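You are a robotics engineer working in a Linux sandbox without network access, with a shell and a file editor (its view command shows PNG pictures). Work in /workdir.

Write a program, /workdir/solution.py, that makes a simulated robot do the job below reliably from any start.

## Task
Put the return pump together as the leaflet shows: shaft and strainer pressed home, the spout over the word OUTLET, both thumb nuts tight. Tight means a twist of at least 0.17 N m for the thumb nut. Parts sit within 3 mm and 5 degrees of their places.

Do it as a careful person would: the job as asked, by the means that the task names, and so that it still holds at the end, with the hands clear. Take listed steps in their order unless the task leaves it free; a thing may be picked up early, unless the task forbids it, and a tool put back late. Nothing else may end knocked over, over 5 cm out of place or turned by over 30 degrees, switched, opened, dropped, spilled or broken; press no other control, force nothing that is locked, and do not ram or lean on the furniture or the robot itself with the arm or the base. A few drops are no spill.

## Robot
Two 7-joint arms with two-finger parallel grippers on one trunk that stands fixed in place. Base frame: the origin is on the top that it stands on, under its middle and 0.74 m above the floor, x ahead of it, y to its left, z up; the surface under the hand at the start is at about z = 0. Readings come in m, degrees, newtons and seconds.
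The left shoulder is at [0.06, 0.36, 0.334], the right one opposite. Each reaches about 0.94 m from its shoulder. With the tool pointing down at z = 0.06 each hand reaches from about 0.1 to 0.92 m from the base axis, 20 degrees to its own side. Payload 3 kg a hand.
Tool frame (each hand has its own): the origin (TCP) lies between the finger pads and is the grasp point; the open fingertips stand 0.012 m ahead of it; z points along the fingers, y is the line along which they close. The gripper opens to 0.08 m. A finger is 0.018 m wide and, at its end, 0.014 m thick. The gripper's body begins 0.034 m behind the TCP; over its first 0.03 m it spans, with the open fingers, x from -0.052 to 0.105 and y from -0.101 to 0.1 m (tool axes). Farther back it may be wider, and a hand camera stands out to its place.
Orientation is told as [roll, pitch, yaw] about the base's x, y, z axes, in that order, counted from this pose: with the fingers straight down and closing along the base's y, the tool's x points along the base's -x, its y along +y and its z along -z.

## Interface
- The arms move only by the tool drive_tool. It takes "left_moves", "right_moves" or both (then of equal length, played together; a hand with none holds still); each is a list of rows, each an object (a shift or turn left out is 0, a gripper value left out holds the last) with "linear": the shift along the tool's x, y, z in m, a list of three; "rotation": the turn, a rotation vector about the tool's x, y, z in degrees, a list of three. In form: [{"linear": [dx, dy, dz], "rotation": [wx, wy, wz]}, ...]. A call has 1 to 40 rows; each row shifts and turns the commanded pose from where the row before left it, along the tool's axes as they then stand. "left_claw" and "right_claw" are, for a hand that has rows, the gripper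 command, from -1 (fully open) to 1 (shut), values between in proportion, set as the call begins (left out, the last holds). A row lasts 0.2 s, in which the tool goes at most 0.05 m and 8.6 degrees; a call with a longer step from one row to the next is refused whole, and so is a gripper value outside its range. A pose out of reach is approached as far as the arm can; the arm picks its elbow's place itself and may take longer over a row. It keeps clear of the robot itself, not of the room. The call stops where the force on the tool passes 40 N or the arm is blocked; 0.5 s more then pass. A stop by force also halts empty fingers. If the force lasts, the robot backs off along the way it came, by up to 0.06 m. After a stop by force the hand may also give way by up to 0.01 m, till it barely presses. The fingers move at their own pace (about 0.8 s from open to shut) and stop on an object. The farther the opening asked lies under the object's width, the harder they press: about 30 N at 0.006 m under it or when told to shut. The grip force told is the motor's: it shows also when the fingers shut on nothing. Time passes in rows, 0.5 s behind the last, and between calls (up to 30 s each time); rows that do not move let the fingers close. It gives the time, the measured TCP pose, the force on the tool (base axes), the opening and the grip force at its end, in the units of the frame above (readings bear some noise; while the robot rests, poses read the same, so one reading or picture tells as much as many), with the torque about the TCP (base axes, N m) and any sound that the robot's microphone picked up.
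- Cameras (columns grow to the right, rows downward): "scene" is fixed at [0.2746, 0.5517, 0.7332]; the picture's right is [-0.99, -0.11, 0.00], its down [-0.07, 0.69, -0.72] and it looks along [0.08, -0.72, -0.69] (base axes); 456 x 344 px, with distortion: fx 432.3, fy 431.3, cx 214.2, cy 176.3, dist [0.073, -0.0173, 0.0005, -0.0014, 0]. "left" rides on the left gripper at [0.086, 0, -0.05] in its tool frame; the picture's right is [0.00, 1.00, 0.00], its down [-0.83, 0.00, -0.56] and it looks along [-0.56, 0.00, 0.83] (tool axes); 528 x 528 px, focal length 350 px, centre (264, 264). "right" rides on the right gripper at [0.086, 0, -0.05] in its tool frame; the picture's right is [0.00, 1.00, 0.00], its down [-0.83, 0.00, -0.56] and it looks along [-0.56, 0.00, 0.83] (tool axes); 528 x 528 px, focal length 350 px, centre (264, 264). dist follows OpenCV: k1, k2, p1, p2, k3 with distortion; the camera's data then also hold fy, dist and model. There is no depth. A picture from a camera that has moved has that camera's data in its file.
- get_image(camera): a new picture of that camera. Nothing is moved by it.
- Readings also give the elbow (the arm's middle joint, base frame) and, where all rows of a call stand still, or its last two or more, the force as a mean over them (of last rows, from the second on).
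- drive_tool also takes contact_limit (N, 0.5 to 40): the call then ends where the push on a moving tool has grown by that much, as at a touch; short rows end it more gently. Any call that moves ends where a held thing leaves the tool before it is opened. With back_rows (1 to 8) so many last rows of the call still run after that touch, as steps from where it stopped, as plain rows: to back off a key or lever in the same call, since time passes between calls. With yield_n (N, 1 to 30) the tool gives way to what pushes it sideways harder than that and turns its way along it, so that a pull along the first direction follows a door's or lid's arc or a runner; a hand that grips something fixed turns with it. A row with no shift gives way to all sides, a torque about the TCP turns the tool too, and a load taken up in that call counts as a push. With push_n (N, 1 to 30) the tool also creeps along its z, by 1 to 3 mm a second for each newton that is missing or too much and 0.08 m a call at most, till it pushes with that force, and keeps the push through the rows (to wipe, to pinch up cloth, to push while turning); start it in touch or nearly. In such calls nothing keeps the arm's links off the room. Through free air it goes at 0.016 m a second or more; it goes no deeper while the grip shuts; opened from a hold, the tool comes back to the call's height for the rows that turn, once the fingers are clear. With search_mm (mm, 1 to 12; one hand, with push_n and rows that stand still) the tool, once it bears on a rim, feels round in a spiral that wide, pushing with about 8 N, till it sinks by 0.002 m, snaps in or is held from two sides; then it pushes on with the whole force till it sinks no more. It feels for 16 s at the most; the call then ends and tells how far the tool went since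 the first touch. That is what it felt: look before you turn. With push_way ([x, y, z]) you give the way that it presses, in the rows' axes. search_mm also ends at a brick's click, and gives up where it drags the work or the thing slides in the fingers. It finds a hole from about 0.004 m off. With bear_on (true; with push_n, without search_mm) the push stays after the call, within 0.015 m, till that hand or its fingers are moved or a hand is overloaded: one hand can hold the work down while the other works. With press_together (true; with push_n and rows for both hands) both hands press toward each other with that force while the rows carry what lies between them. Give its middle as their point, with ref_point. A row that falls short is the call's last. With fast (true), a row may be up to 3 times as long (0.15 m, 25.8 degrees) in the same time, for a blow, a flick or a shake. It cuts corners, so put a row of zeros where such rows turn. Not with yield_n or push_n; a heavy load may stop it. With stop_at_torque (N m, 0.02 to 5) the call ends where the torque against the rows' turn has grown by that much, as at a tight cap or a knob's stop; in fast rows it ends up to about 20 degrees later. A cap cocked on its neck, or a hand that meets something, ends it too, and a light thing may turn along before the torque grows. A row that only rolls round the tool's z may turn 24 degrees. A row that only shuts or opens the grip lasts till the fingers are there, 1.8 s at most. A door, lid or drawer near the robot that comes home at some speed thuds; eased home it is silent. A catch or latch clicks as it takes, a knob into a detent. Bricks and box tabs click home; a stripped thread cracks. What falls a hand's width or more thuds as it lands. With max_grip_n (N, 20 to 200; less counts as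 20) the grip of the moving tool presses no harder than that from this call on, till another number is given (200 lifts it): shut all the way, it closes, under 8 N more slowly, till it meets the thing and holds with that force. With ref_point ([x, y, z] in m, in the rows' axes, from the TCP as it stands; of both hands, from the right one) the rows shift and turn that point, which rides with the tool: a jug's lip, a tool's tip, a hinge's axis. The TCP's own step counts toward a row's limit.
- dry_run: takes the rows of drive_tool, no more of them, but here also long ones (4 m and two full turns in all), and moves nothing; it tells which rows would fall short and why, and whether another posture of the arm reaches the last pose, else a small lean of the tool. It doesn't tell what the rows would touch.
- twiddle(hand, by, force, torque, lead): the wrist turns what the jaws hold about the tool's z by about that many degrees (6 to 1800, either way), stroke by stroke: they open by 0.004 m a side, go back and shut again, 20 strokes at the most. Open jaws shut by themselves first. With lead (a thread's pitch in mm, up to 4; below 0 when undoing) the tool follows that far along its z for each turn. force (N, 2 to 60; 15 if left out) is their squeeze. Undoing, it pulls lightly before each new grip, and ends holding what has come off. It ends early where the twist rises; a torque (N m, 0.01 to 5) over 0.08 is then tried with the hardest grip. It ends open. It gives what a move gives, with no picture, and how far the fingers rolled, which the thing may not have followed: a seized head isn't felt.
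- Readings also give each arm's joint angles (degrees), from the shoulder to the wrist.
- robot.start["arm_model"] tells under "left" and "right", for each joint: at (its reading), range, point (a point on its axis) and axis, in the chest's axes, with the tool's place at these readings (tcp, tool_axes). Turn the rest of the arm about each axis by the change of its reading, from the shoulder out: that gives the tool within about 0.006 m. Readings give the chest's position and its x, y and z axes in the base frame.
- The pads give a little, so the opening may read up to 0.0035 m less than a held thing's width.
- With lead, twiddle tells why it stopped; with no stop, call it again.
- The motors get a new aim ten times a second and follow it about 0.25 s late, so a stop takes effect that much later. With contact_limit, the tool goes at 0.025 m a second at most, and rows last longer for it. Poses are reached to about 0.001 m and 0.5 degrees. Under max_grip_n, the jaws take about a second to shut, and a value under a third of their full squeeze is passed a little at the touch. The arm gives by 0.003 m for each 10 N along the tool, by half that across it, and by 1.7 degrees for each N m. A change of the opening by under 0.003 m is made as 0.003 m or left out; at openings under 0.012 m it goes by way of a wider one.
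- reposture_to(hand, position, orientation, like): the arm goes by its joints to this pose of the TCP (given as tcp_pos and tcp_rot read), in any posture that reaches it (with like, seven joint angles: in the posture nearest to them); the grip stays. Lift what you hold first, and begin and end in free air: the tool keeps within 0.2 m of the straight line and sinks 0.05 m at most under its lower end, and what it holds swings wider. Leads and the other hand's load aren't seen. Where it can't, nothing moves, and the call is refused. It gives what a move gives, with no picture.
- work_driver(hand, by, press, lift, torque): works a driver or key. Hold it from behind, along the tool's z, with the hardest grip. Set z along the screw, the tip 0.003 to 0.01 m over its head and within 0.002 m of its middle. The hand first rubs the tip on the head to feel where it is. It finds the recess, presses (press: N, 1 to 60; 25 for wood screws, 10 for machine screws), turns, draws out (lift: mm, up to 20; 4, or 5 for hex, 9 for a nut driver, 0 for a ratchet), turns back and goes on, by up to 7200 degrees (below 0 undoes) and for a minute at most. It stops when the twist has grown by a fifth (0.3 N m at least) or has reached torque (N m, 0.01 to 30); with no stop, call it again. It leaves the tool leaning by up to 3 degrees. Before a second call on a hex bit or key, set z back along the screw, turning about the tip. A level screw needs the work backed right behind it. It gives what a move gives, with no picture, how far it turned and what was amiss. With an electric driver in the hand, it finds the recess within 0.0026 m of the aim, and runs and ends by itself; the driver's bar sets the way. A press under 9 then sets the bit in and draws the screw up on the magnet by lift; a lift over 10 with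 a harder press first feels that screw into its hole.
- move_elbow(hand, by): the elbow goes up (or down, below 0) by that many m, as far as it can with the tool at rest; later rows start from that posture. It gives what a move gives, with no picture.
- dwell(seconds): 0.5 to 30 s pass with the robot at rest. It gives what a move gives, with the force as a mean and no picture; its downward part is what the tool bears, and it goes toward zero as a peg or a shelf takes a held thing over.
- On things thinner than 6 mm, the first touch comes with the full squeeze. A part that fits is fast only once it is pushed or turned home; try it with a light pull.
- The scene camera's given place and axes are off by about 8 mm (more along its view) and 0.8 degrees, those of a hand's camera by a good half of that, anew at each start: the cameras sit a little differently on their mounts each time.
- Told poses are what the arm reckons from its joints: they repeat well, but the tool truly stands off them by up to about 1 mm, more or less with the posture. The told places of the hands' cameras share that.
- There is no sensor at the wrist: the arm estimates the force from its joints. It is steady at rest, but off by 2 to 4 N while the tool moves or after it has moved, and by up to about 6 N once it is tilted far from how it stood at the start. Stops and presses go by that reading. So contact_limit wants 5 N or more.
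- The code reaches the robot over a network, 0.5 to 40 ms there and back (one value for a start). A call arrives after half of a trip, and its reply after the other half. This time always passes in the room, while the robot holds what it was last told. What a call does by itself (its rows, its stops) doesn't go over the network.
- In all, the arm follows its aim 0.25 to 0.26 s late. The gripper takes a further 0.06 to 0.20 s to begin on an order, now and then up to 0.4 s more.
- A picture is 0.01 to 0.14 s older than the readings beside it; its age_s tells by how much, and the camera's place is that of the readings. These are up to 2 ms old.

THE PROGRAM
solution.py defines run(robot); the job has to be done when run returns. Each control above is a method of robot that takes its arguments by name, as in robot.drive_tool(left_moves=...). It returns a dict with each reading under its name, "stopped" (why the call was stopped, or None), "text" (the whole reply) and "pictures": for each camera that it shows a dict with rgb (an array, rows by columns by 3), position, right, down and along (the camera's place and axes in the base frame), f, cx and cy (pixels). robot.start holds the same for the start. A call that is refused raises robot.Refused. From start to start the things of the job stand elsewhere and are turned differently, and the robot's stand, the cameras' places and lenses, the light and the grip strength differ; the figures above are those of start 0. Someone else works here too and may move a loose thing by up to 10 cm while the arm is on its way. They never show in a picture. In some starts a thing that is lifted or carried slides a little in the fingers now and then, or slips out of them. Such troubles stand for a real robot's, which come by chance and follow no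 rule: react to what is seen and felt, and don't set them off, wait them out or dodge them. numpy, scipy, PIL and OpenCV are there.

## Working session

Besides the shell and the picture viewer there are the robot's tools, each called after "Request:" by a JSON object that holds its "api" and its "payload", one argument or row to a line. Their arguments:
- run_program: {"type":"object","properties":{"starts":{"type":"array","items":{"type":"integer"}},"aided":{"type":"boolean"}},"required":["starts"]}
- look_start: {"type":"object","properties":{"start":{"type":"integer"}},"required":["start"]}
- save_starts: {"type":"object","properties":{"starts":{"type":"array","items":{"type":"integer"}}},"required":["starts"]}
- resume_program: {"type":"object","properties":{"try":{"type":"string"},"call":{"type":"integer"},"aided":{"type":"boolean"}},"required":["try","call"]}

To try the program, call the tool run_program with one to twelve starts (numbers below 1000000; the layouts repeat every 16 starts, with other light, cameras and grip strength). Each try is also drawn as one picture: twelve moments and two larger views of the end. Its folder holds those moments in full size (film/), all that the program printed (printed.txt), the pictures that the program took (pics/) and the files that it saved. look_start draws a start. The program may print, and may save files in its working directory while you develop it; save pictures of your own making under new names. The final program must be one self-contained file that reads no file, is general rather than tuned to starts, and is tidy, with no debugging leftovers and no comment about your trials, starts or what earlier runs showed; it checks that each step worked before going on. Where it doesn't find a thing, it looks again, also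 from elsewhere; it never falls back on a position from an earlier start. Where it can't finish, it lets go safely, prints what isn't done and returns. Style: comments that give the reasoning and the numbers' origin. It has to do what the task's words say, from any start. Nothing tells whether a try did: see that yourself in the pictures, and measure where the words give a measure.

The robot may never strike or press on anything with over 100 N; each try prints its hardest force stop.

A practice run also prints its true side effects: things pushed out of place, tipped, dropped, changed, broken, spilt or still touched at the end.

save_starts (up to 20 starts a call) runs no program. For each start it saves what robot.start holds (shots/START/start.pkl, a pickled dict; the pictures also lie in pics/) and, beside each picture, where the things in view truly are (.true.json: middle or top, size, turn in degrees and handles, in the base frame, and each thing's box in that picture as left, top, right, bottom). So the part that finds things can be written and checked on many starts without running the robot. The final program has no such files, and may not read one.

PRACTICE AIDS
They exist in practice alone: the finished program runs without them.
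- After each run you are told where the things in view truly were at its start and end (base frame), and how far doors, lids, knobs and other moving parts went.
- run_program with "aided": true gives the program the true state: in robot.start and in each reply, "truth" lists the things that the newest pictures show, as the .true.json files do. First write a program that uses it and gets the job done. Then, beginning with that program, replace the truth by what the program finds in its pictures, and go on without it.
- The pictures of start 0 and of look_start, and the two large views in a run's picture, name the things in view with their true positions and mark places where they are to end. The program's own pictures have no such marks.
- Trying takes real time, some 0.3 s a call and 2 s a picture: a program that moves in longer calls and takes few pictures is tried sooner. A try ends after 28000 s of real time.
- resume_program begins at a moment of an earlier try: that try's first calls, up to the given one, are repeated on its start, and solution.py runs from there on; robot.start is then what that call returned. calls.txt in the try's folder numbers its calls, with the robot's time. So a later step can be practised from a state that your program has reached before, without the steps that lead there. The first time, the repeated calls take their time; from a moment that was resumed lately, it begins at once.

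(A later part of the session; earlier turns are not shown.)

```bash
cd /workdir && cat src/c_move.py; cat dev/t21.py; ls runs/070_start116 | head -30; tail -50 runs/070_start116/log.txt | cut -c1-170
```

```text
# ------------------------------------------------------------------ moving without knocking things
OPEN = 0.08  # the gripper's full opening
STILL = {"linear": [0, 0, 0], "rotation": [0, 0, 0]}
NO_LOAD = np.zeros((0, 3))
# The trunk as the hand cameras show it: a round foot, a bracket and a pole that leans back by 7 degrees.
TRUNK = [Convex.round(pose(), ((0.049, 0), (0.049, 0.055), (0.04, 0.09))),
         Convex.box(pose(), (-0.135, -0.026, 0.088), (0.072, 0.026, 0.108)),
         Convex.box(pose((-0.012, 0, 0.1), turn(EY, -7)), (-0.022, -0.022, 0), (0.022, 0.022, 1.0))]
# The robot keeps a hand out of a cone round each arm's foot; dry_run tells its size.
FEET = [Convex.round(pose((0.06, side * 0.36, 0)), ((0.1, 0), (0.086, 0.14)), 24) for side in (1, -1)]
# A wall stands behind the bench, beyond the leaflet.
WALL = Convex(pose(), [-EX], [-0.78])
# Folded out to its own side, an arm leaves the whole work area to the other one.
PARKED = np.array([-95.0, -15, 0, 125, 0, 70, 0])
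# A posture in the middle of the work area, with all joints far from their stops.
READY = np.array([35.0, 10, 0, 125, 0, 45, -45])
# Loose parts stand up to 92 mm tall and may have been moved, so free travel stays above them.
TRAVEL_FLOOR = 0.095
TRAVEL_MARGIN = 0.025
# The robot keeps its own distance from itself: a little in straight moves, more when it changes posture.
OWN_MARGIN, REPOSTURE_MARGIN = 0.01, 0.022
# Pairs of balls of one arm that can meet.
_near, _far = np.meshgrid(np.arange(len(BALLS)), np.arange(len(BALLS)), indexing="ij")
_can_meet = (((BALL_LINK[_near] <= 2) & (BALL_LINK[_far] >= 5) & (BALL_CENTRE[_far, 2] > -0.2))
             | (np.isin(BALL_LINK[_near], (3, 5)) & (BALL_CENTRE[_near, 2] < -0.1) & BALL_IS_HAND[_far]))
SELF_PAIRS = _near[_can_meet], _far[_can_meet]


def other(hand):
    return HANDS[1 - HANDS.index(hand)]


def shortfall(value, wanted):
    """0 from the wanted value on, rising to 1 where nothing is left."""
    return np.clip(1 - value / wanted, 0, None) ** 2


class Mover:
    """Both arms, the obstacles known so far, and the robot's latest readings."""

    def __init__(self, robot):
        self.robot = robot
        self.now = dict(robot.start)
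        self.arms = {hand: Arm(hand, robot.start) for hand in HANDS}
        self.obstacles = {}  # name: Convex pieces
        self.load = dict.fromkeys(HANDS, NO_LOAD)  # points of a held part, tool frame
        self.aim = dict.fromkeys(HANDS)  # the commanded pose of each tool, where it is known
        self.trail = dict.fromkeys(HANDS, ())  # the waypoints of each arm's last travel
        self.setbacks = []  # (hand, tool pose) of grips and seats that did not work out
        self.sounds = []  # of catches: "snap" as one takes, "pop" as it lets go
        self.random = np.random.default_rng(0)

    def call(self, control, **arguments):
        try:
            reply = getattr(self.robot, control)(**arguments)
        except self.robot.Refused as refusal:
            raise Trouble(f"{control} was refused: {refusal}") from refusal
        self.now = {**{name: value for name, value in self.now.items() if "mean" not in name}, **reply}
        self.sounds += re.findall("snap|pop", str(reply.get("heard", "")))
        return reply

    def tool(self, hand):
        axes = Rotation.from_euler("xyz", self.now[hand + "_tcp_rot"], degrees=True).as_matrix()
        return pose(self.now[hand + "_tcp_pos"], axes @ POINTING_DOWN)

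    def joints(self, hand):
        return np.array(self.now[hand + "_joint angles"], float)

    def gap(self, hand):
        return self.now[hand + "_finger_gap"]

    def force(self, hand):
        """The mean force on the tool at rest, which is steady; a move that ends with resting rows tells it too."""
        if hand + "_mean force" not in self.now:
            self.drive(hand, [STILL] * 3)
        return np.array(self.now[hand + "_mean force"], float)

    # -- clearances

    def pieces(self, skip=()):
        return [piece for name, pieces in self.obstacles.items() if name not in skip for piece in pieces] + [WALL]

    def hand_room(self, tool, opening, skip=()):
        """Clearance of the gripper's body, and of its fingers, which may come close to the table."""
        rooms = []
        for skin, lift in ((HAND_SKIN, 0.0), (finger_skin(opening), 0.01)):
            points = apply(tool, skin)
            rooms += [points[:, 2].min() + lift] + [p.distance(points).min() for p in self.pieces(skip)]
            rooms += [p.distance(points).min() - 4 * MM for p in TRUNK]
            rooms += [p.distance(points).min() + lift for p in FEET]
        return min(rooms)

    def arm_room(self, hand, joints, travelling=True, neighbour=None, own_margin=REPOSTURE_MARGIN):
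        """Clearance of each posture; at work the gripper itself is left to hand_room."""
        arm = self.arms[hand]
        balls = arm.balls(joints)
        near, far = SELF_PAIRS
        room = (length(balls[:, near] - balls[:, far]) - BALL_RADIUS[near] - BALL_RADIUS[far]).min(1)
        moving = BALL_LINK > 0
        centres, radii, is_hand = balls[:, moving], BALL_RADIUS[moving], BALL_IS_HAND[moving]
        if len(self.load[hand]):
            axes, origins = arm.frames(joints)
            held = origins[:, 7:] + self.load[hand] @ axes[:, 7].transpose(0, 2, 1)
            fixed = BALL_LINK <= 2
            room = np.minimum(room, (length(held[:, :, None] - balls[:, None, fixed])
                                     - BALL_RADIUS[fixed]).min((1, 2)))
            centres = np.concatenate([centres, held], 1)
            radii, is_hand = np.r_[radii, np.zeros(held.shape[1])], np.r_[is_hand, np.ones(held.shape[1], bool)]
        others = self.arms[other(hand)].balls(self.joints(other(hand)) if neighbour is None else neighbour)[0]
        room = np.minimum(room, (length(centres[:, :, None] - others) - radii[:, None] - BALL_RADIUS).min((1, 2)))
        if not travelling:
            centres, radii = centres[:, ~is_hand], radii[~is_hand]
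        for piece in TRUNK:
            room = np.minimum(room, (piece.distance(centres) - radii).min(1))
        room = room - own_margin
        floor = TRAVEL_FLOOR - TRAVEL_MARGIN if travelling else 0.0
        room = np.minimum(room, (centres[..., 2] - floor - radii).min(1))
        for piece in self.pieces():
            room = np.minimum(room, (piece.distance(centres) - radii).min(1))
        return room

    def best_posture(self, hand, tools, start=None):
        """Cost and posture at the first of some poses that the arm is to pass in straight lines."""
        arm, neighbour = self.arms[hand], self.parked(other(hand), tools[-1][:3, 3])
        joints = arm.postures(tools[-1], step=6.0)
        joints = joints[arm.slack(joints) > 3]
        cost = np.zeros(len(joints))
        for k, tool in enumerate(tools[::-1]):
            if k and len(joints):
                joints = arm.nearby(joints, tool)
                reached = np.nan_to_num(arm.slack(joints), nan=-1) > 3
                joints, cost = joints[reached], cost[reached]
            if not len(joints):
                return np.inf, None
            room = self.arm_room(hand, joints, k == len(tools) - 1, neighbour, OWN_MARGIN)
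            # Near a singular posture the arm follows straight lines badly and misjudges forces.
            agility = np.linalg.svd(arm.jacobian(joints) * np.array([1, 1, 1, 0.3, 0.3, 0.3])[:, None])[1][:, -1]
            here = 6 * shortfall(room, 0.04) + 4 * shortfall(arm.slack(joints), 22) + 6 * shortfall(agility, 0.07)
            joints, cost = joints[room > 0.004], np.maximum(cost, here)[room > 0.004]
        if not len(joints):
            return np.inf, None
        # Prefer the elbow up, as the robot itself does, and a short way there.
        start = self.joints(hand) if start is None else start
        cost = cost + (joints[:, 2] / 90) ** 2 + (joints[:, 1] / 120) ** 2 + np.abs(joints - start).max(1) / 300
        return cost.min(), joints[cost.argmin()]

    # -- travel in joint space

    def path(self, hand, goal):
        """Joint waypoints with clear straight ways between them: a low detour, else two growing trees."""
        arm, start = self.arms[hand], self.joints(hand)
        ends = np.array([start, goal])
        end_room = self.arm_room(hand, ends)

        def clear(a, b):
            way = np.linspace(a, b, int(np.abs(b - a).max() / 2) + 2)
            # The margin builds up gradually from an end that is itself close to something.
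            from_ends = np.abs(way[:, None] - ends).max(2)
            wanted = np.minimum(TRAVEL_MARGIN, (end_room - 0.003 + from_ends * 0.0006).min(1))
            return (self.arm_room(hand, way) >= wanted).all()

        if clear(start, goal):
            return [goal]
        detours = start + self.random.uniform(0.1, 0.9, (400, 1)) * (goal - start)
        detours += self.random.normal(size=(400, 7)) * np.linspace(3, 30, 400)[:, None]
        detours = detours[(arm.slack(detours) > 5) & (self.arm_room(hand, detours) > TRAVEL_MARGIN)]
        effort = length(detours[:, None] - ends).sum(1) + 300 * arm.frames(detours)[1][:, 7, 2]
        for detour in detours[effort.argsort()[:80]]:
            if clear(start, detour) and clear(detour, goal):
                return [detour, goal]
        trees = [[[start]], [[goal]]]  # each branch lists the waypoints from its root
        for point in self.trail[hand][::-1]:  # the way that led into a narrow place also leads out of it
            if clear(trees[0][-1][-1], point):
                trees[0].append(trees[0][-1] + [point])
        for attempt in range(900):
            grown, facing = trees[attempt % 2], trees[1 - attempt % 2]
            aim = self.random.normal(ends[attempt % 2] * 0.5 + ends.mean(0) * 0.5, 25 + attempt / 10)
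            aim = np.clip(aim, arm.low + 8, arm.high - 8)
            branch = min(grown, key=lambda b: length(b[-1] - aim))
            point = branch[-1] + (aim - branch[-1]) * min(1, self.random.uniform(15, 70) / length(aim - branch[-1]))
            if not clear(branch[-1], point):
                continue
            grown.append(branch + [point])
            partner = min(facing, key=lambda b: length(b[-1] - point))
            if clear(point, partner[-1]):
                way = grown[-1] + partner[::-1]
                way = way[::-1] if attempt % 2 else way
                short, k = [], 0
                while k < len(way) - 1:
                    k = next(j for j in range(len(way) - 1, k, -1) if j == k + 1 or clear(way[k], way[j]))
                    short.append(way[k])
                return short
        raise Trouble(f"no clear way for the {hand} arm")

    def travel(self, hand, goal):
        """Go to a posture, in legs so short that the robot takes each by the direct way that was checked."""
        corners, self.trail[hand] = self.path(hand, goal), []
        for corner in corners:
            start = self.joints(hand)
            self.trail[hand].append(start)
            if np.abs(corner - start).max() > 1:
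                for joints in np.linspace(start, corner, int(np.abs(corner - start).max() / 50) + 2)[1:]:
                    self.leg(hand, joints)

    def leg(self, hand, joints, halve=2):
        """Rows carry a part gently, but only reposture_to also sets the elbow; each stands in for the other."""
        arm = self.arms[hand]
        tools = [arm.tool(q) for q in np.linspace(self.joints(hand), joints, 5)[1:]]
        elbow_up = max(abs(self.joints(hand)[2]), abs(joints[2])) < 60  # else rows stray from the checked postures
        if len(self.load[hand]) and elbow_up and self.in_reach(hand, *tools):
            self.glide(hand, *tools, step=0.02)
            if np.abs(self.joints(hand) - joints).max() < 12:
                return
        angles = Rotation.from_matrix(tools[-1][:3, :3] @ POINTING_DOWN).as_euler("xyz", degrees=True)
        try:
            reply = self.call("reposture_to", hand=hand, position=tools[-1][:3, 3].tolist(),
                              orientation=angles.tolist(), like=joints.tolist())
        except Trouble:
            if halve and np.abs(self.joints(hand) - joints).max() > 15:
                self.leg(hand, (self.joints(hand) + joints) / 2, halve - 1)
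                return self.leg(hand, joints, halve - 1)
            reply = self.glide(hand, tools[-1])
        self.aim[hand] = None if reply["stopped"] else tools[-1]
        if reply["stopped"] or np.abs(self.joints(hand) - joints).max() > 35:
            raise Trouble(f"the {hand} arm did not arrive: {reply['stopped']}")

    def parked(self, hand, point):
        """The posture in which this arm is least in the way of work at a point: turned right away from it."""
        here, way = self.joints(hand), (point - self.arms[hand].shoulder)[:2] * (1, self.arms[hand].sign[0])
        folded = here[0] < -75 and np.abs(here - PARKED)[1:].max() < 20
        if len(self.load[hand]) or (folded and length(way) > 0.33):
            return here  # with a part in its hand, too, it stays where it is
        return PARKED if length(way) > 0.33 else np.r_[np.clip(heading(way) - 180, -150, -80), PARKED[1:]]

    def make_way(self, hand, point):
        """Park the other arm, so that this one can work at a point."""
        goal = self.parked(other(hand), point)
        if np.abs(self.joints(other(hand)) - goal).max() > 20:
            self.travel(other(hand), goal)

    def go(self, hand, way):
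        """Bring a hand to the first of some poses, in a posture from which it can pass through the others."""
        try:
            self.make_way(hand, way[-1][:3, 3])
            joints = self.best_posture(hand, way)[1]
            if joints is None:
                raise Trouble(f"the {hand} arm has no posture for that")
            self.travel(hand, joints)
        except Trouble:
            self.setbacks.append((hand, way[-1]))
            raise

    # -- straight moves

    def commanded(self, hand):
        """Rows count from the commanded pose, which friction and contact keep a little off the true one."""
        return self.tool(hand) if self.aim[hand] is None else self.aim[hand]

    def rows(self, hand, targets, step):
        """The robot rounds each row to 0.1 mm, so what one row loses by that is made up in the next."""
        rows, start = [], self.commanded(hand)
        here = start
        for target in targets:
            distance, angle = apart(start, target)
            count = int(max(distance / step, angle / 8) - 0.01) + 1
            for k in range(1, count + 1):
                move = inverse(here) @ between(start, target, k / count)
                linear, rotation = move[:3, 3].round(4), rotvec(move[:3, :3]).round(1)
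                rows.append({"linear": linear.tolist(), "rotation": rotation.tolist()})
                here = here @ pose(linear, from_rotvec(rotation))
            start = target
        return rows

    def drive(self, hand, rows, opening=None, **options):
        if opening is not None:
            options[hand + "_claw"] = float(np.clip(1 - 2 * opening / OPEN, -1, 1))
        reply = self.call("drive_tool", **{hand + "_moves": rows}, **options)
        if reply["stopped"] or "push_n" in options or "out of reach" in reply["text"]:
            self.aim[hand] = None
        elif self.aim[hand] is not None:
            for row in rows:
                self.aim[hand] = self.aim[hand] @ pose(row["linear"], from_rotvec(row["rotation"]))
        return reply

    def line(self, hand, *targets, step=0.025, rest=0, **options):
        """Go through some poses in straight lines, unless something stops the hand."""
        self.aim[hand] = self.commanded(hand)
        rows = self.rows(hand, targets, step) + [STILL] * rest
        for first in range(0, len(rows), 40):
            reply = self.drive(hand, rows[first:first + 40], **options)
            if self.aim[hand] is None:
                break
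        return reply

    def glide(self, hand, *targets, **options):
        """A straight move that is to meet nothing."""
        reply = self.line(hand, *targets, **options)
        if reply["stopped"] or length((self.tool(hand) - targets[-1])[:3, 3]) > 6 * MM:
            self.aim[hand] = None
            raise Trouble(f"the {hand} hand did not arrive: {reply['stopped'] or 'out of reach'}")
        return reply

    def in_reach(self, hand, *targets):
        rows = self.rows(hand, targets, 0.04)
        return len(rows) <= 40 and "fall short" not in self.call("dry_run", **{hand + "_moves": rows})["text"]

    def fingers(self, hand, opening, **options):
        return self.drive(hand, [STILL], opening, **options)


from util import *
import sys
class R:
    start=ST; Refused=Exception
def load(run,cp):
    m=Fitter(R()); c=pickle.load(open(f'{run}/cp_{cp}.pkl','rb'))
    for t,(w,l,p) in zip([m.body,m.holder]+m.parts,c['things']): m.note(t,w); t.last_seen=l; t.placed=p
    m.leaflet=c['leaflet']; m.obstacles['leaflet']=[Convex(pose(),*o) for o in c['obs']]
    for h in HANDS: m.mounts[h].error=c['mounts'][h]; m.mounts[h].known=True
    return m
def view(m,s):
    m.now.update(s[2]); m.call=lambda *a,**k:{'pictures':{s[0]:s[1]}}
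    v=m.picture(s[0]); v.raw=s[1]['rgb']; return v
def vs(s,part,where):
    c=apply(where,part.shape.middle); T=[t for t in s[2]['truth'] if part.name.split()[-1] in t['name']]
    if not T: return 'no truth'
    t=min(T,key=lambda t:length(c-t['centre']))
    return f"err {((t['centre']-c)*1000).round(1)} tilt {angle_between(where[:3,2],EZ):.1f}/{t['tilt']}"
NAMES=[p.name for p in pump_parts()]
if __name__=='__main__':
  ims=[]
  for run in sys.argv[1:]:
    S=pickle.load(open(run+'/shots.pkl','rb')); E=pickle.load(open(run+'/events.pkl','rb'))
    for e in E:
        if e[2]!='inhand': continue
        n,ns,_,name,prior,w,nv,pump=e[:8]; k=NAMES.index(name)
        m=load(run,'look' if k==0 else str(k-1)); part=m.parts[k]; m.pump=pump
        views=[view(m,s) for s in S[ns-nv:ns]]; hand=S[ns-nv][0]
        if nv>1:
            body=m.seen_body(views[1:],[apply(prior,part.shape.corners)]); views[1].told=pump@inverse(body)@views[1].told
        plan=Plan(0,hand,inverse(prior)@m.tool(hand))
        out=f'{run[-6:]} {ns} {name[:12]} prior {vs(S[ns-1],part,prior)}'
        for c in range(1,nv+1):
            t=time.time(); w,sc=m.seen_in_hand(part,plan,views[:c]); out+=f' | {sc:.2f} {vs(S[ns-1],part,w)}'
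        print(out,f'{time.time()-t:.1f}s')
        sh=part.shape.among(m.assembly(),inverse(w)@pump,False)
        ims+=[draw(v,[(sh,w)],300) for v in views]
  mont(ims[:24],6,'../pics/m.png')
calls.txt
cp_0.pkl
cp_1.pkl
cp_2.pkl
cp_3.pkl
cp_look.pkl
events.pkl
film
film.png
log.txt
pics
printed.txt
shots.pkl
solution.py
464 960   refit first thumb nut 0.89 est [ 166.7 -285.    12.2] tilt 89.8 | true-est [-0.7 -0.  -0.2] tilt 90 z [-0.006, 0.03] shot 60
464 960   INSPECT first thumb nut 0.89 est [ 166.7 -285.    12.2] tilt 89.8 | true-est [-0.7 -0.  -0.2] tilt 90 z [-0.006, 0.03] shot 60
464 960 PLAN first thumb nut [ 166.7 -285.    12.2] None
464 960 TROUBLE first thumb nut no grip on it is in reach ['reach']
474 995   onpump first thumb nut 1 0.0 [ 0.  0. -0.] est [290.2 -74.8 111.4] tilt 0.0 | true-est [ -87.2 -136.2  -98.4] tilt 90 z [0.0, 0.025] shot 61
474 995   suspect est [ 165.5 -283.5   12.4] tilt 90.0 | true-est [ 0.5 -1.5 -0.4] tilt 90 z [-0.006, 0.03] shot 61
488 1027   refit first thumb nut 0.9 est [ 166.5 -284.9   12.1] tilt 89.3 | true-est [-0.5 -0.1 -0.1] tilt 90 z [-0.006, 0.03] shot 63
488 1027   INSPECT first thumb nut 0.9 est [ 166.5 -284.9   12.1] tilt 89.3 | true-est [-0.5 -0.1 -0.1] tilt 90 z [-0.006, 0.03] shot 63
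488 1027 PLAN first thumb nut [ 166.5 -284.9   12.1] None
488 1027 TROUBLE first thumb nut no grip on it is in reach ['reach']
490 1049   LEG left 2 from [ 12.   6.  30. 135.  18.  57. -92.] to [-24.  -1.  20. 131.  12.  62. -62.] got [ -9.  -1.   6. 132.  12.  61. -62.] other [-148.  -15.   -2. 
498 1063   onpump first thumb nut 1 0.0 [ 0.  0. -0.] est [290.2 -74.8 110.4] tilt 0.0 | true-est [ -87.2 -136.2  -97.4] tilt 90 z [0.0, 0.025] shot 64
498 1063   suspect est [ 165.4 -283.6   12.4] tilt 90.0 | true-est [ 0.6 -1.4 -0.4] tilt 90 z [-0.006, 0.03] shot 64
512 1095   refit first thumb nut 0.89 est [ 166.8 -284.9   12.2] tilt 89.9 | true-est [-0.8 -0.1 -0.2] tilt 90 z [-0.006, 0.03] shot 66
512 1095   INSPECT first thumb nut 0.89 est [ 166.8 -284.9   12.2] tilt 89.9 | true-est [-0.8 -0.1 -0.2] tilt 90 z [-0.006, 0.03] shot 66
512 1095 PLAN first thumb nut [ 166.8 -284.9   12.2] None
512 1095 TROUBLE first thumb nut no grip on it is in reach ['reach']
522 1129   onpump first thumb nut 1 0.0 [ 0. -0. -0.] est [290.2 -74.8 111.4] tilt 0.0 | true-est [ -87.2 -136.2  -98.4] tilt 90 z [0.0, 0.025] shot 67
522 1129   suspect est [ 165.4 -283.4   12.4] tilt 90.0 | true-est [ 0.6 -1.6 -0.4] tilt 90 z [-0.006, 0.03] shot 67
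536 1158   refit first thumb nut 0.9 est [ 166.9 -285.3   12.1] tilt 89.5 | true-est [-0.9  0.3 -0.1] tilt 90 z [-0.006, 0.03] shot 69
536 1158   INSPECT first thumb nut 0.9 est [ 166.9 -285.3   12.1] tilt 89.5 | true-est [-0.9  0.3 -0.1] tilt 90 z [-0.006, 0.03] shot 69
536 1158 PLAN first thumb nut [ 166.9 -285.3   12.1] None
536 1158 TROUBLE first thumb nut no grip on it is in reach ['reach']
546 1193   onpump first thumb nut 1 0.0 [ 0. -0. -0.] est [290.2 -74.8 111.4] tilt 0.0 | true-est [ -87.2 -136.2  -98.4] tilt 90 z [0.0, 0.025] shot 70
546 1193   suspect est [ 165.6 -283.5   12.4] tilt 90.0 | true-est [ 0.4 -1.5 -0.4] tilt 90 z [-0.006, 0.03] shot 70
560 1224   refit first thumb nut 0.87 est [ 166.6 -285.2   12.1] tilt 90.1 | true-est [-0.6  0.2 -0.1] tilt 90 z [-0.006, 0.03] shot 72
560 1224   INSPECT first thumb nut 0.87 est [ 166.6 -285.2   12.1] tilt 90.1 | true-est [-0.6  0.2 -0.1] tilt 90 z [-0.006, 0.03] shot 72
560 1224 PLAN first thumb nut [ 166.6 -285.2   12.1] None
560 1224 TROUBLE first thumb nut no grip on it is in reach ['reach']
570 1258   onpump first thumb nut 1 0.0 [ 0.  0. -0.] est [290.2 -74.8 111.4] tilt 0.0 | true-est [ -87.2 -136.2  -98.4] tilt 90 z [0.0, 0.025] shot 73
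570 1258   suspect est [ 165.5 -283.6   12.4] tilt 90.0 | true-est [ 0.5 -1.4 -0.4] tilt 90 z [-0.006, 0.03] shot 73
584 1291   refit first thumb nut 0.86 est [ 166.7 -285.1   12.1] tilt 89.4 | true-est [-0.7  0.1 -0.1] tilt 90 z [-0.006, 0.03] shot 75
584 1291   INSPECT first thumb nut 0.86 est [ 166.7 -285.1   12.1] tilt 89.4 | true-est [-0.7  0.1 -0.1] tilt 90 z [-0.006, 0.03] shot 75
584 1291 PLAN first thumb nut [ 166.7 -285.1   12.1] None
584 1291 TROUBLE first thumb nut no grip on it is in reach ['reach']
584 1291 Traceback (most recent call last):
  File "solution.py", line 2458, in run
    try: work()
         ~~~~^^
  File "solution.py", line 2312, in assemble
    self.fit_part(nut)
    ~~~~~~~~~~~~~^^^^^
  File "solution.py", line 2413, in fit_part
    super().fit_part(part); s.checkpoint(str(s.parts.index(part)))
    ~~~~~~~~~~~~~~~~^^^^^^
  File "solution.py", line 2188, in fit_part
    raise Trouble(f"the {part.name} could not be fitted")
<run_path>.Trouble: the first thumb nut could not be fitted

588 1310 END ['first thumb nut not fitted', 'second thumb nut not fitted', 'strainer not fitted', 'first thumb nut not tight', 'second thumb nut not tight'] cpu 480
```

```bash
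cd /workdir && cat src/f_parts.py; cat dev/util.py; cat dev/build.sh dev/d.sh; grep -n "nut" runs/070_start116/log.txt | head -20 | cut -c1-200
```

```text
# ------------------------------------------------------------------ the things of the job
# Sizes are in mm, measured in close pictures from several sides. A part's z axis points up once it
# is fitted, and its origin is the middle of its lower end. The word OUTLET is on the body's -y side.
DECK, COLLAR_TOP, STUD_TOP, STUD_X = 83.5, 90.0, 101.5, 46.0
BODY = Shape(Block(WOOD, (175.5, 123.2), 0, 10.4), Block(BLACK, (107.2, 77.1), 10.4, DECK),
             Block(BLACK, (114.4, 77.1), 10.4, 80.3), Block(BLACK, (107.2, 82.5), 10.4, 80.3),
             Cylinder(BLACK, 47.1, 80, COLLAR_TOP),
             *[Cylinder(WHITE, 5.9, 80, STUD_TOP, (side * STUD_X, 0, 0)) for side in (1, -1)],
             marks=[(47.1, (0, 0, COLLAR_TOP)), (41.2, (0, 0, COLLAR_TOP)), (27, (0, 0, DECK))])
# The board that the shaft stands on, in a socket, and the ring lies on, across two rails.
HOLDER = Shape(Block(WOOD, (169.4, 79.4), 0, 9.9), Cylinder(WOOD, 20, 9, 28.5, (-57.7, 0, 0)),
               *[Block(WOOD, (75, 5), 9, 18.9, (35, side * 15, 0)) for side in (1, -1)])
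SHAFT_ON_HOLDER, RING_ON_HOLDER = pose((-0.0577, 0, 0.0099)), pose((0.035, 0, 0.0189))
# The leaflet is an A3 sheet that leans back on a prop; its front is on the -y side.
LEAFLET = Shape(Block(PAPER, (420, 1), 0, 298, (0, -96, 0), turn(EX, -27.5)))
LEAFLET_CORNERS = np.array([(x, y, z) for x in (-0.21, 0.21) for y, z in ((-0.097, 0), (0.045, 0.267), (0.1, 0))])

SHAFT = Shape(Cylinder(WHITE, 6, 0, 82))
SHAFT_END = Shape(Cylinder(WHITE, 6, 81.5, 82))  # lit from above, a standing shaft is bright only here
IMPELLER = Shape(Cylinder(BLACK, 25.2, 0, 43.6), Cylinder(WHITE, 37.6, 43.6, 46), Cylinder(WHITE, 38, 60.6, 62),
                 Cylinder(WHITE, 12.5, 46, 65), marks=[(22, (0, 0, 62)), (6.7, (0, 0, 65))],
                 ends=[Cylinder(SHADED, 34, 46, 60.6)])
RING = Shape(Torus(ORANGE, 52.2, 4.25, 2.1))
COVER = Shape(Cylinder(BLUE, 57.5, 0, 22), Cylinder(BLUE, 55, 20, 23.3), Cylinder(BLUE, 28.8, 20, 40),
              Cylinder(BLUE, 26.6, 20, 41.7), Block(BLUE, (113.5, 19.7), 0.2, 4.7),
              Cylinder(BLUE, 18, 20, 60.8, (0, 0, 10.8), turn(EX, 90)),
              marks=[(7.3, (STUD_X, 0, 4.7)), (7.3, (-STUD_X, 0, 4.7)), (21.7, (0, 0, 41.7))])
NUT = Shape(Cylinder(WHITE, 13.8, 0, 25), Cylinder(WHITE, 24.85, 24, 34.75), Cylinder(WHITE, 21.8, 25, 36.25),
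            marks=[(21.8, (0, 0, 36.25))],
            ends=[Cylinder(SHADED, 13.8, -0.05, 0), Cylinder(BLACK, 7.1, -0.1, 0),
                  Cylinder(SHADED, 24.85, 23.95, 24), Cylinder(SHADED, 21.8, 36.25, 36.3)])
STRAINER = Shape(Cylinder(BLACK, 35.5, 0, 43.4))


def hull(shape, where):
    return [Convex.around(where @ solid.frame, solid.corners) for solid in shape.solids]


class Thing:
    """Something to be found on the bench.

    patch: the tone that gives it away, where on its axis that is, and how thick and long it looks (mm).
    rests: the ways it can rest, each as its axis's angle from the vertical and the level under it (mm).
    """

    def __init__(self, name, shape, patch, rests=((0, 0),), is_round=False):
        self.name, self.shape, self.rests, self.is_round = name, shape, rests, is_round
        self.tone, (self.patch_at, self.thickness, self.extent) = patch[0], np.array(patch[1:]) * MM
        self.where, self.last_seen, self.last_axis = None, None, EZ

    @property
    def middle(self):
        return apply(self.where, self.shape.middle)

    @property
    def corners(self):
        return apply(self.where, self.shape.corners)

    def resting(self, xy, yaw, lean=0, level=0):
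        """Its pose with the patch over a point and its axis leaning towards a yaw."""
        axes = turn(EZ, yaw) @ turn(EY, lean)
        return pose(np.r_[xy - axes[:2, 2] * self.patch_at, level * MM - (self.shape.corners @ axes[2]).min()], axes)


class Part(Thing):
    """A part of the pump.

    grip: how far up its axis the fingers take it, and how wide it is there (mm).
    levels: the height of its lower end where it first meets the pump, is plainly in, is let go, and ends (mm).
    """

    def __init__(self, name, shape, patch, rests, grip, levels, x=0.0):
        super().__init__(name, shape, patch, rests, is_round=shape is not COVER)
        self.grip_at, self.width = np.array(grip) * MM
        self.meets, self.entered, self.released, self.seated = np.array(levels) * MM
        self.x, self.hull = x * MM, Convex.around(pose(), shape.corners)
        self.skin = np.vstack([apply(solid.frame, solid.corners * (1, 1, 0) + EZ * z)
                               for solid in shape.on_its_side.solids
                               for z in np.linspace(solid.corners[0, 2], solid.corners[-1, 2], 15)])
        self.snaps = shape in (SHAFT, STRAINER)
        self.placed = self.has_fallen = False

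    def seat(self, level):
        """Its pose in the body's frame, with its lower end at a level."""
        return pose((self.x, 0, level))

    def spun(self, where):
        """The poses that are as good as this one: a round part may be turned about its axis."""
        return [where @ pose(axes=turn(EZ, spin)) for spin in range(0, 360 if self.is_round else 1, 30)]

    def seats(self, body):
        """The poses in which it may be let go."""
        return self.spun(body @ self.seat(self.released))


def pump_parts():
    """The parts in the leaflet's order. A nut lies level on its head's rim, or sags onto its shank."""
    nut = NUT, (WHITE, 24, 26, 30), ((90, 0), (77, 0), (180, 0), (0, 0)), (30, 25), (102.8, 101.0, 99, 92.9)
    return [Part("shaft", SHAFT, (WHITE, 41, 6, 82), ((90, 0), (90, 10), (0, 0)), (78, 6), (43.5, 39, 29.5, 29.5)),
            Part("impeller", IMPELLER, (WHITE, 58, 38, 38), ((0, 0), (82, 0)), (62, 38), (111.5, 108.5, 41.6, 41)),
            Part("seal ring", RING, (ORANGE, 2, 5, 57), ((0, 19), (0, 0)), (2.1, 4.5), (113, 113, 113, 83.9)),
            Part("cover", COVER, (BLUE, 20, 58, 58), ((0, 0),), (38, 28.8), (STUD_TOP, 91, 88, 88)),
            Part("first thumb nut", *nut, x=-STUD_X), Part("second thumb nut", *nut, x=STUD_X),
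            Part("strainer", STRAINER, (BLACK, 21.7, 36, 40), ((90, 0), (0, 0)), (32, 35.5), (129.7, 125, 116, 116))]


def end_for_end(shape, where):
    """The pose of a plain cylinder that looks the same, with its ends exchanged."""
    return where @ pose(2 * shape.middle, turn(EX, 180))


def slots_last(where, views):
    """The strainer's pose with the smooth sleeve at its origin and the slotted half beyond."""
    poses, stripes = (where, end_for_end(STRAINER, where)), np.zeros(2)
    for view, (k, candidate) in itertools.product(views, enumerate(poses)):
        eye = apply(inverse(candidate), view.eye[:3, 3]) - STRAINER.middle
        arc = turn(EZ, heading(eye) + np.arange(-40, 41, 5)) @ EX * STRAINER.solids[0].radius
        pixels = view.project(apply(candidate, arc[:, None] + np.arange(32, 39)[:, None] * EZ * MM))
        if view.sample(view.free(), pixels).min() > 0:
            shade = view.sample(view.log, pixels).mean((1, 2))
            stripes[k] += np.abs(np.diff(shade, 2)).mean() * length(eye[:2]) / length(eye) ** 3
    return poses[stripes.argmax()]


def level_axes(where):
    """Upright axes whose x points the way that a pose leans."""
    return turn(EZ, heading(where[:3, 2] if abs(where[2, 2]) < 0.9 else where[:3, 0]))


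def clearest(views, masks, point, count):
    """The nearest of the views that show a point, and their masks."""
    shown = [(view, mask) for view, mask in zip(views, masks) if view.sample(mask, view.project(point[None])) > 0]
    shown.sort(key=lambda pair: length(pair[0].eye[:3, 3] - point))
    return [view for view, _ in shown[:count]], [mask for _, mask in shown[:count]]


def rated_fit(shape, where, views, spread, blockers=(), axes=np.eye(3)):
    """Fit a shape from a good guess; gives its pose and how plainly it shows there, up to 1."""
    reach = np.clip(max(spread[:3]) / max(view.pixel_size(where[:3, 3]) for view in views), 4, 12)
    where, support = fit(shape, where, views, spread, blockers, (reach, reach * 0.7, 4, 3, 2), axes)
    masks = [view.free(blockers, length(where[:3, 3] - view.eye[:3, 3])) for view in views]
    contrast, shown = match(shape, where, views, masks, np.zeros((1, 3)))
    return where, np.sqrt(max(contrast[0], 0) * support * min(1, shown[0] / 0.6))


def plainest(fits):
    """The best of some (pose, score) pairs."""
    return max(fits, key=lambda pair: pair[1])


def settle(thing, shape, where, views, blockers, slack=4 * MM):
    """The same for a thing at rest, which keeps its height and can only turn in some ways."""
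    lying = abs(where[2, 2]) < 0.9
    spread = [slack, slack, 0.5 * MM, 0, 3 * (lying and len(views) > 1), 8 if lying or not thing.is_round else 0]
    return rated_fit(shape, where, views, spread, blockers, level_axes(where))


def search(thing, views, low, high, blockers, by_tone=True, rests=None):
    """The poses within a rectangle at which a thing shows in some views, the plainest first."""
    shape, tone = (thing.shape, thing.tone) if by_tone else (thing.shape.by_edges(), NO_TONE)
    masks = [view.free(blockers) for view in views]
    found, places = [], {}
    for lean, level in rests or thing.rests:
        sample = thing.resting(np.zeros(2), 0, lean, level)
        height = round(apply(sample, EZ * thing.patch_at)[2], 2)
        if height not in places:
            places[height] = spots(views, masks, low, high, tone, height, thing.thickness, thing.extent)
        for xy in places[height][:6]:
            point = np.r_[xy, height]
            near, _ = clearest(views, masks, point, 3)
            if not near:
                continue
            # Guesses are tried on pixels so large that the thing only just shows.
            pixel = max(1.4 * MM, min(thing.thickness / 4, thing.extent / 22))
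            small = [view.coarse(int(np.clip(pixel / view.pixel_size(point) + 0.3, 1, 8))) for view in near]
            radius = length(apply(sample, shape.corners)[:, :2]).max()
            turns = 1 if thing.is_round and lean % 180 == 0 else int(2 * np.pi * radius / (4 * pixel))
            guesses = [thing.resting(xy, yaw, lean, level) for yaw in np.arange(turns) * 360 / turns]
            small_masks = [view.free(blockers, length(point - view.eye[:3, 3])) for view in small]
            reach = thing.extent / (4 if by_tone else 2.5)
            where = best_matches(shape, guesses, small, small_masks, reach, 1.2 * pixel)[0]
            found.append(settle(thing, shape, where, near, blockers, 3 * pixel))
    return sorted(found, key=lambda pair: -pair[1])


import sys,pickle,json,glob,time
from k import *
from mont import mont
np.set_printoptions(suppress=True,linewidth=170)
ST=pickle.load(open('/workdir/shots/0/start.pkl','rb'))
ARMS={h:Arm(h,ST) for h in HANDS}
SPH=unit(np.array([n for n in itertools.product((-1,0,1),repeat=3) if any(n)],float))
def mkview(s,mounts):
    h,p,now=s[:3]
    T=pose(now[h+'_tcp_pos'],Rotation.from_euler('xyz',now[h+'_tcp_rot'],degrees=True).as_matrix()@POINTING_DOWN)
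    balls=[c+1.05*r*SPH for a in HANDS for c,r,l in zip(ARMS[a].balls(np.array(now[a+'_joint angles']))[0],BALL_RADIUS,BALL_LINK) if a!=h or l<=3]
    v=View(p,mounts[h],T,now[h+'_finger_gap'],balls); v.raw=p['rgb']; v.hand=h; return v
def draw(v,items,zoom=3,half=None,gamma=0.7,reach=2):
    c=v.project(apply(items[0][1],items[0][0].middle)); pts=v.project(apply(items[0][1],items[0][0].corners))
    half=half or int(abs(pts-c).max())+8; zoom=zoom if zoom<20 else zoom/(2*half)
    M=np.array([[zoom,0,(half-c[0])*zoom],[0,zoom,(half-c[1])*zoom]]); n=int(2*half*zoom)
    im=cv2.warpAffine((255*(v.raw/255.)**gamma).astype(np.uint8),M,(n,n),flags=cv2.INTER_CUBIC)
    for sh,T in items:
        P,px,N,t=v.outline(sh,T,3.0)
        if not len(P): continue
        o,w=v.edges_near(px,N,t,reach)
        for p,a,b in zip(px@M[:,:2].T+M[:,2],o,w):
            cv2.circle(im,(int(p[0]*16),int(p[1]*16)),14,(0,255,0) if b>0.12 and abs(a)<0.7 else (255,0,0),-1,cv2.LINE_AA,4)
    return im
def plane(v,o,ex,ey,xr,yr,ppm=6,gamma=0.55,grid=10):
    import vz
    class C: pass
    c=C(); c.proj=v.project; c.rgb=v.raw
    return vz.plane(c,o,ex,ey,xr,yr,ppm,gamma,grid)
def cost(sh,T,views,blockers=()):
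    tot=n=0
    for v in views:
        if not hasattr(v,'m'): v.m=v.free(blockers,0.3)
        P,px,N,t=v.outline(sh,T,2.5); s=v.sample(v.m,px)>0.99
        if s.sum()<5: continue
        o,w=v.edges_near(px[s],N[s],t[s],2); tot+=(w*np.exp(-0.5*(o/0.6)**2)).sum(); n+=len(w)
    return -tot/n
def tune(make,p,T,views,spread,rounds=3,mount=None,step=0.35):
    p=dict(p)
    for r in range(rounds):
        for v in views:
            if not hasattr(v,'told0'): v.told0=v.told.copy()
            v.told=v.told0.copy()
        T,s=fit(make(p),T,views,spread,mount=mount)
        for v in views:
            U,_=fit(make(p),T,[v],[.0006]*3+[0,0,0],reaches=(3,2,2)); v.told=shifted(v.told,(T-U)[:3,3])
        for k in p:
            d=np.array([-2,-1,0,1,2])*step; c=[cost(make({**p,k:p[k]+x}),T,views) for x in d]
            a=np.polyfit(d,c,2); p[k]=round(float(p[k]+(np.clip(-a[1]/2/a[0],d[0],d[-1]) if a[0]>0 else d[np.argmin(c)])),2)
        print(round(s,3),round(cost(make(p),T,views),3),p,(T[:3,3]*1000).round(2),rotvec(T[:3,:3]).round(2))
    return p,T
cd /workdir; cat src/[a-y]_*.py > dev/k.py; cat src/*.py > solution.py
cd /workdir; cat src/[a-y]_*.py > dev/k.py; cat src/*.py dev/dlib.py dev/$1.py > solution.py; python -c "import solution"
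11:88 126   spot first thumb nut est [ 216.3 -279.1   12.2] tilt 88.8 | true-est [-0.3  0.1  0.8] tilt 90 z [0.0, 0.025]
12:88 126   spot second thumb nut est [ 202.5 -211.5   10.9] tilt 82.7 | true-est [0.5 0.5 2.1] tilt 90 z [0.0, 0.025]
99:245 433   refit second thumb nut 0.8 est [ 202.7 -211.6   12.4] tilt 90.0 | true-est [0.3 0.6 0.6] tilt 90 z [0.0, 0.025] shot 32
129:310 509 PLAN first thumb nut [ 216.3 -279.1   12.2] (np.float64(1.8), 'left', 'tilt', 105, 'camera down', 'w', 25, '', 'relay', array([ 326. , -300. ,   12.4]))
130:316 533   refit first thumb nut 0.91 est [ 216.3 -279.9   12.1] tilt 88.8 | true-est [-0.3  0.9  0.9] tilt 90 z [0.0, 0.025] shot 40
131:316 533   refit second thumb nut 0.81 est [ 203.3 -211.9   12.4] tilt 90.0 | true-est [-0.3  0.9  0.6] tilt 90 z [0.0, 0.025] shot 40
132:320 536   refit first thumb nut 0.05 est [ 215.3 -280.6   12.1] tilt 88.8 | true-est [-49.3  -4.4  -0.1] tilt 90 z [-0.006, 0.03] shot 41
133:320 536   spot first thumb nut est [ 168.3 -284.8   12.3] tilt 90.0 | true-est [-2.3 -0.2 -0.3] tilt 90 z [-0.006, 0.03]
134:322 540 PLAN first thumb nut [ 168.3 -284.8   12.3] (np.float64(10.1), 'left', 'tilt', 111, 'camera down', 'w', 34, '', 'relay', array([ 416. , -300. ,   12.4]))
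135:326 561   refit first thumb nut 0.84 est [ 166.9 -285.1   12.2] tilt 90.0 | true-est [-0.9  0.1 -0.2] tilt 90 z [-0.006, 0.03] shot 42
137:328 563 PLAN first thumb nut [ 166.9 -285.1   12.2] (np.float64(12.6), 'left', 'tilt', 111, 'camera down', 'w', 34, '', 'relay', array([ 416. , -300. ,   12.4]))
138:330 581   refit first thumb nut 0.84 est [ 166.9 -285.1   12.2] tilt 90.0 | true-est [-0.9  0.1 -0.2] tilt 90 z [-0.006, 0.03] shot 43
140:332 582 PLAN first thumb nut [ 166.9 -285.1   12.2] (np.float64(14.6), 'left', 'tilt', 111, 'camera down', 'w', 34, '', 'relay', array([ 416. , -300. ,   12.4]))
141:334 600   refit first thumb nut 0.84 est [ 166.9 -285.1   12.1] tilt 90.0 | true-est [-0.9  0.1 -0.1] tilt 90 z [-0.006, 0.03] shot 44
143:336 602 PLAN first thumb nut [ 166.9 -285.1   12.1] None
144:336 602 TROUBLE first thumb nut no grip on it is in reach ['reach']
146:347 639   onpump first thumb nut 1 0.0 [-0.  0. -0.] est [290.2 -74.8 111.4] tilt 0.0 | true-est [ -87.2 -136.2  -98.4] tilt 90 z [0.0, 0.025] shot 45
148:361 668   refit first thumb nut 0.92 est [ 166.8 -285.1   12.2] tilt 90.0 | true-est [-0.8  0.1 -0.2] tilt 90 z [-0.006, 0.03] shot 47
149:361 668   INSPECT first thumb nut 0.92 est [ 166.8 -285.1   12.2] tilt 90.0 | true-est [-0.8  0.1 -0.2] tilt 90 z [-0.006, 0.03] shot 47
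150:361 668 PLAN first thumb nut [ 166.8 -285.1   12.2] None
```

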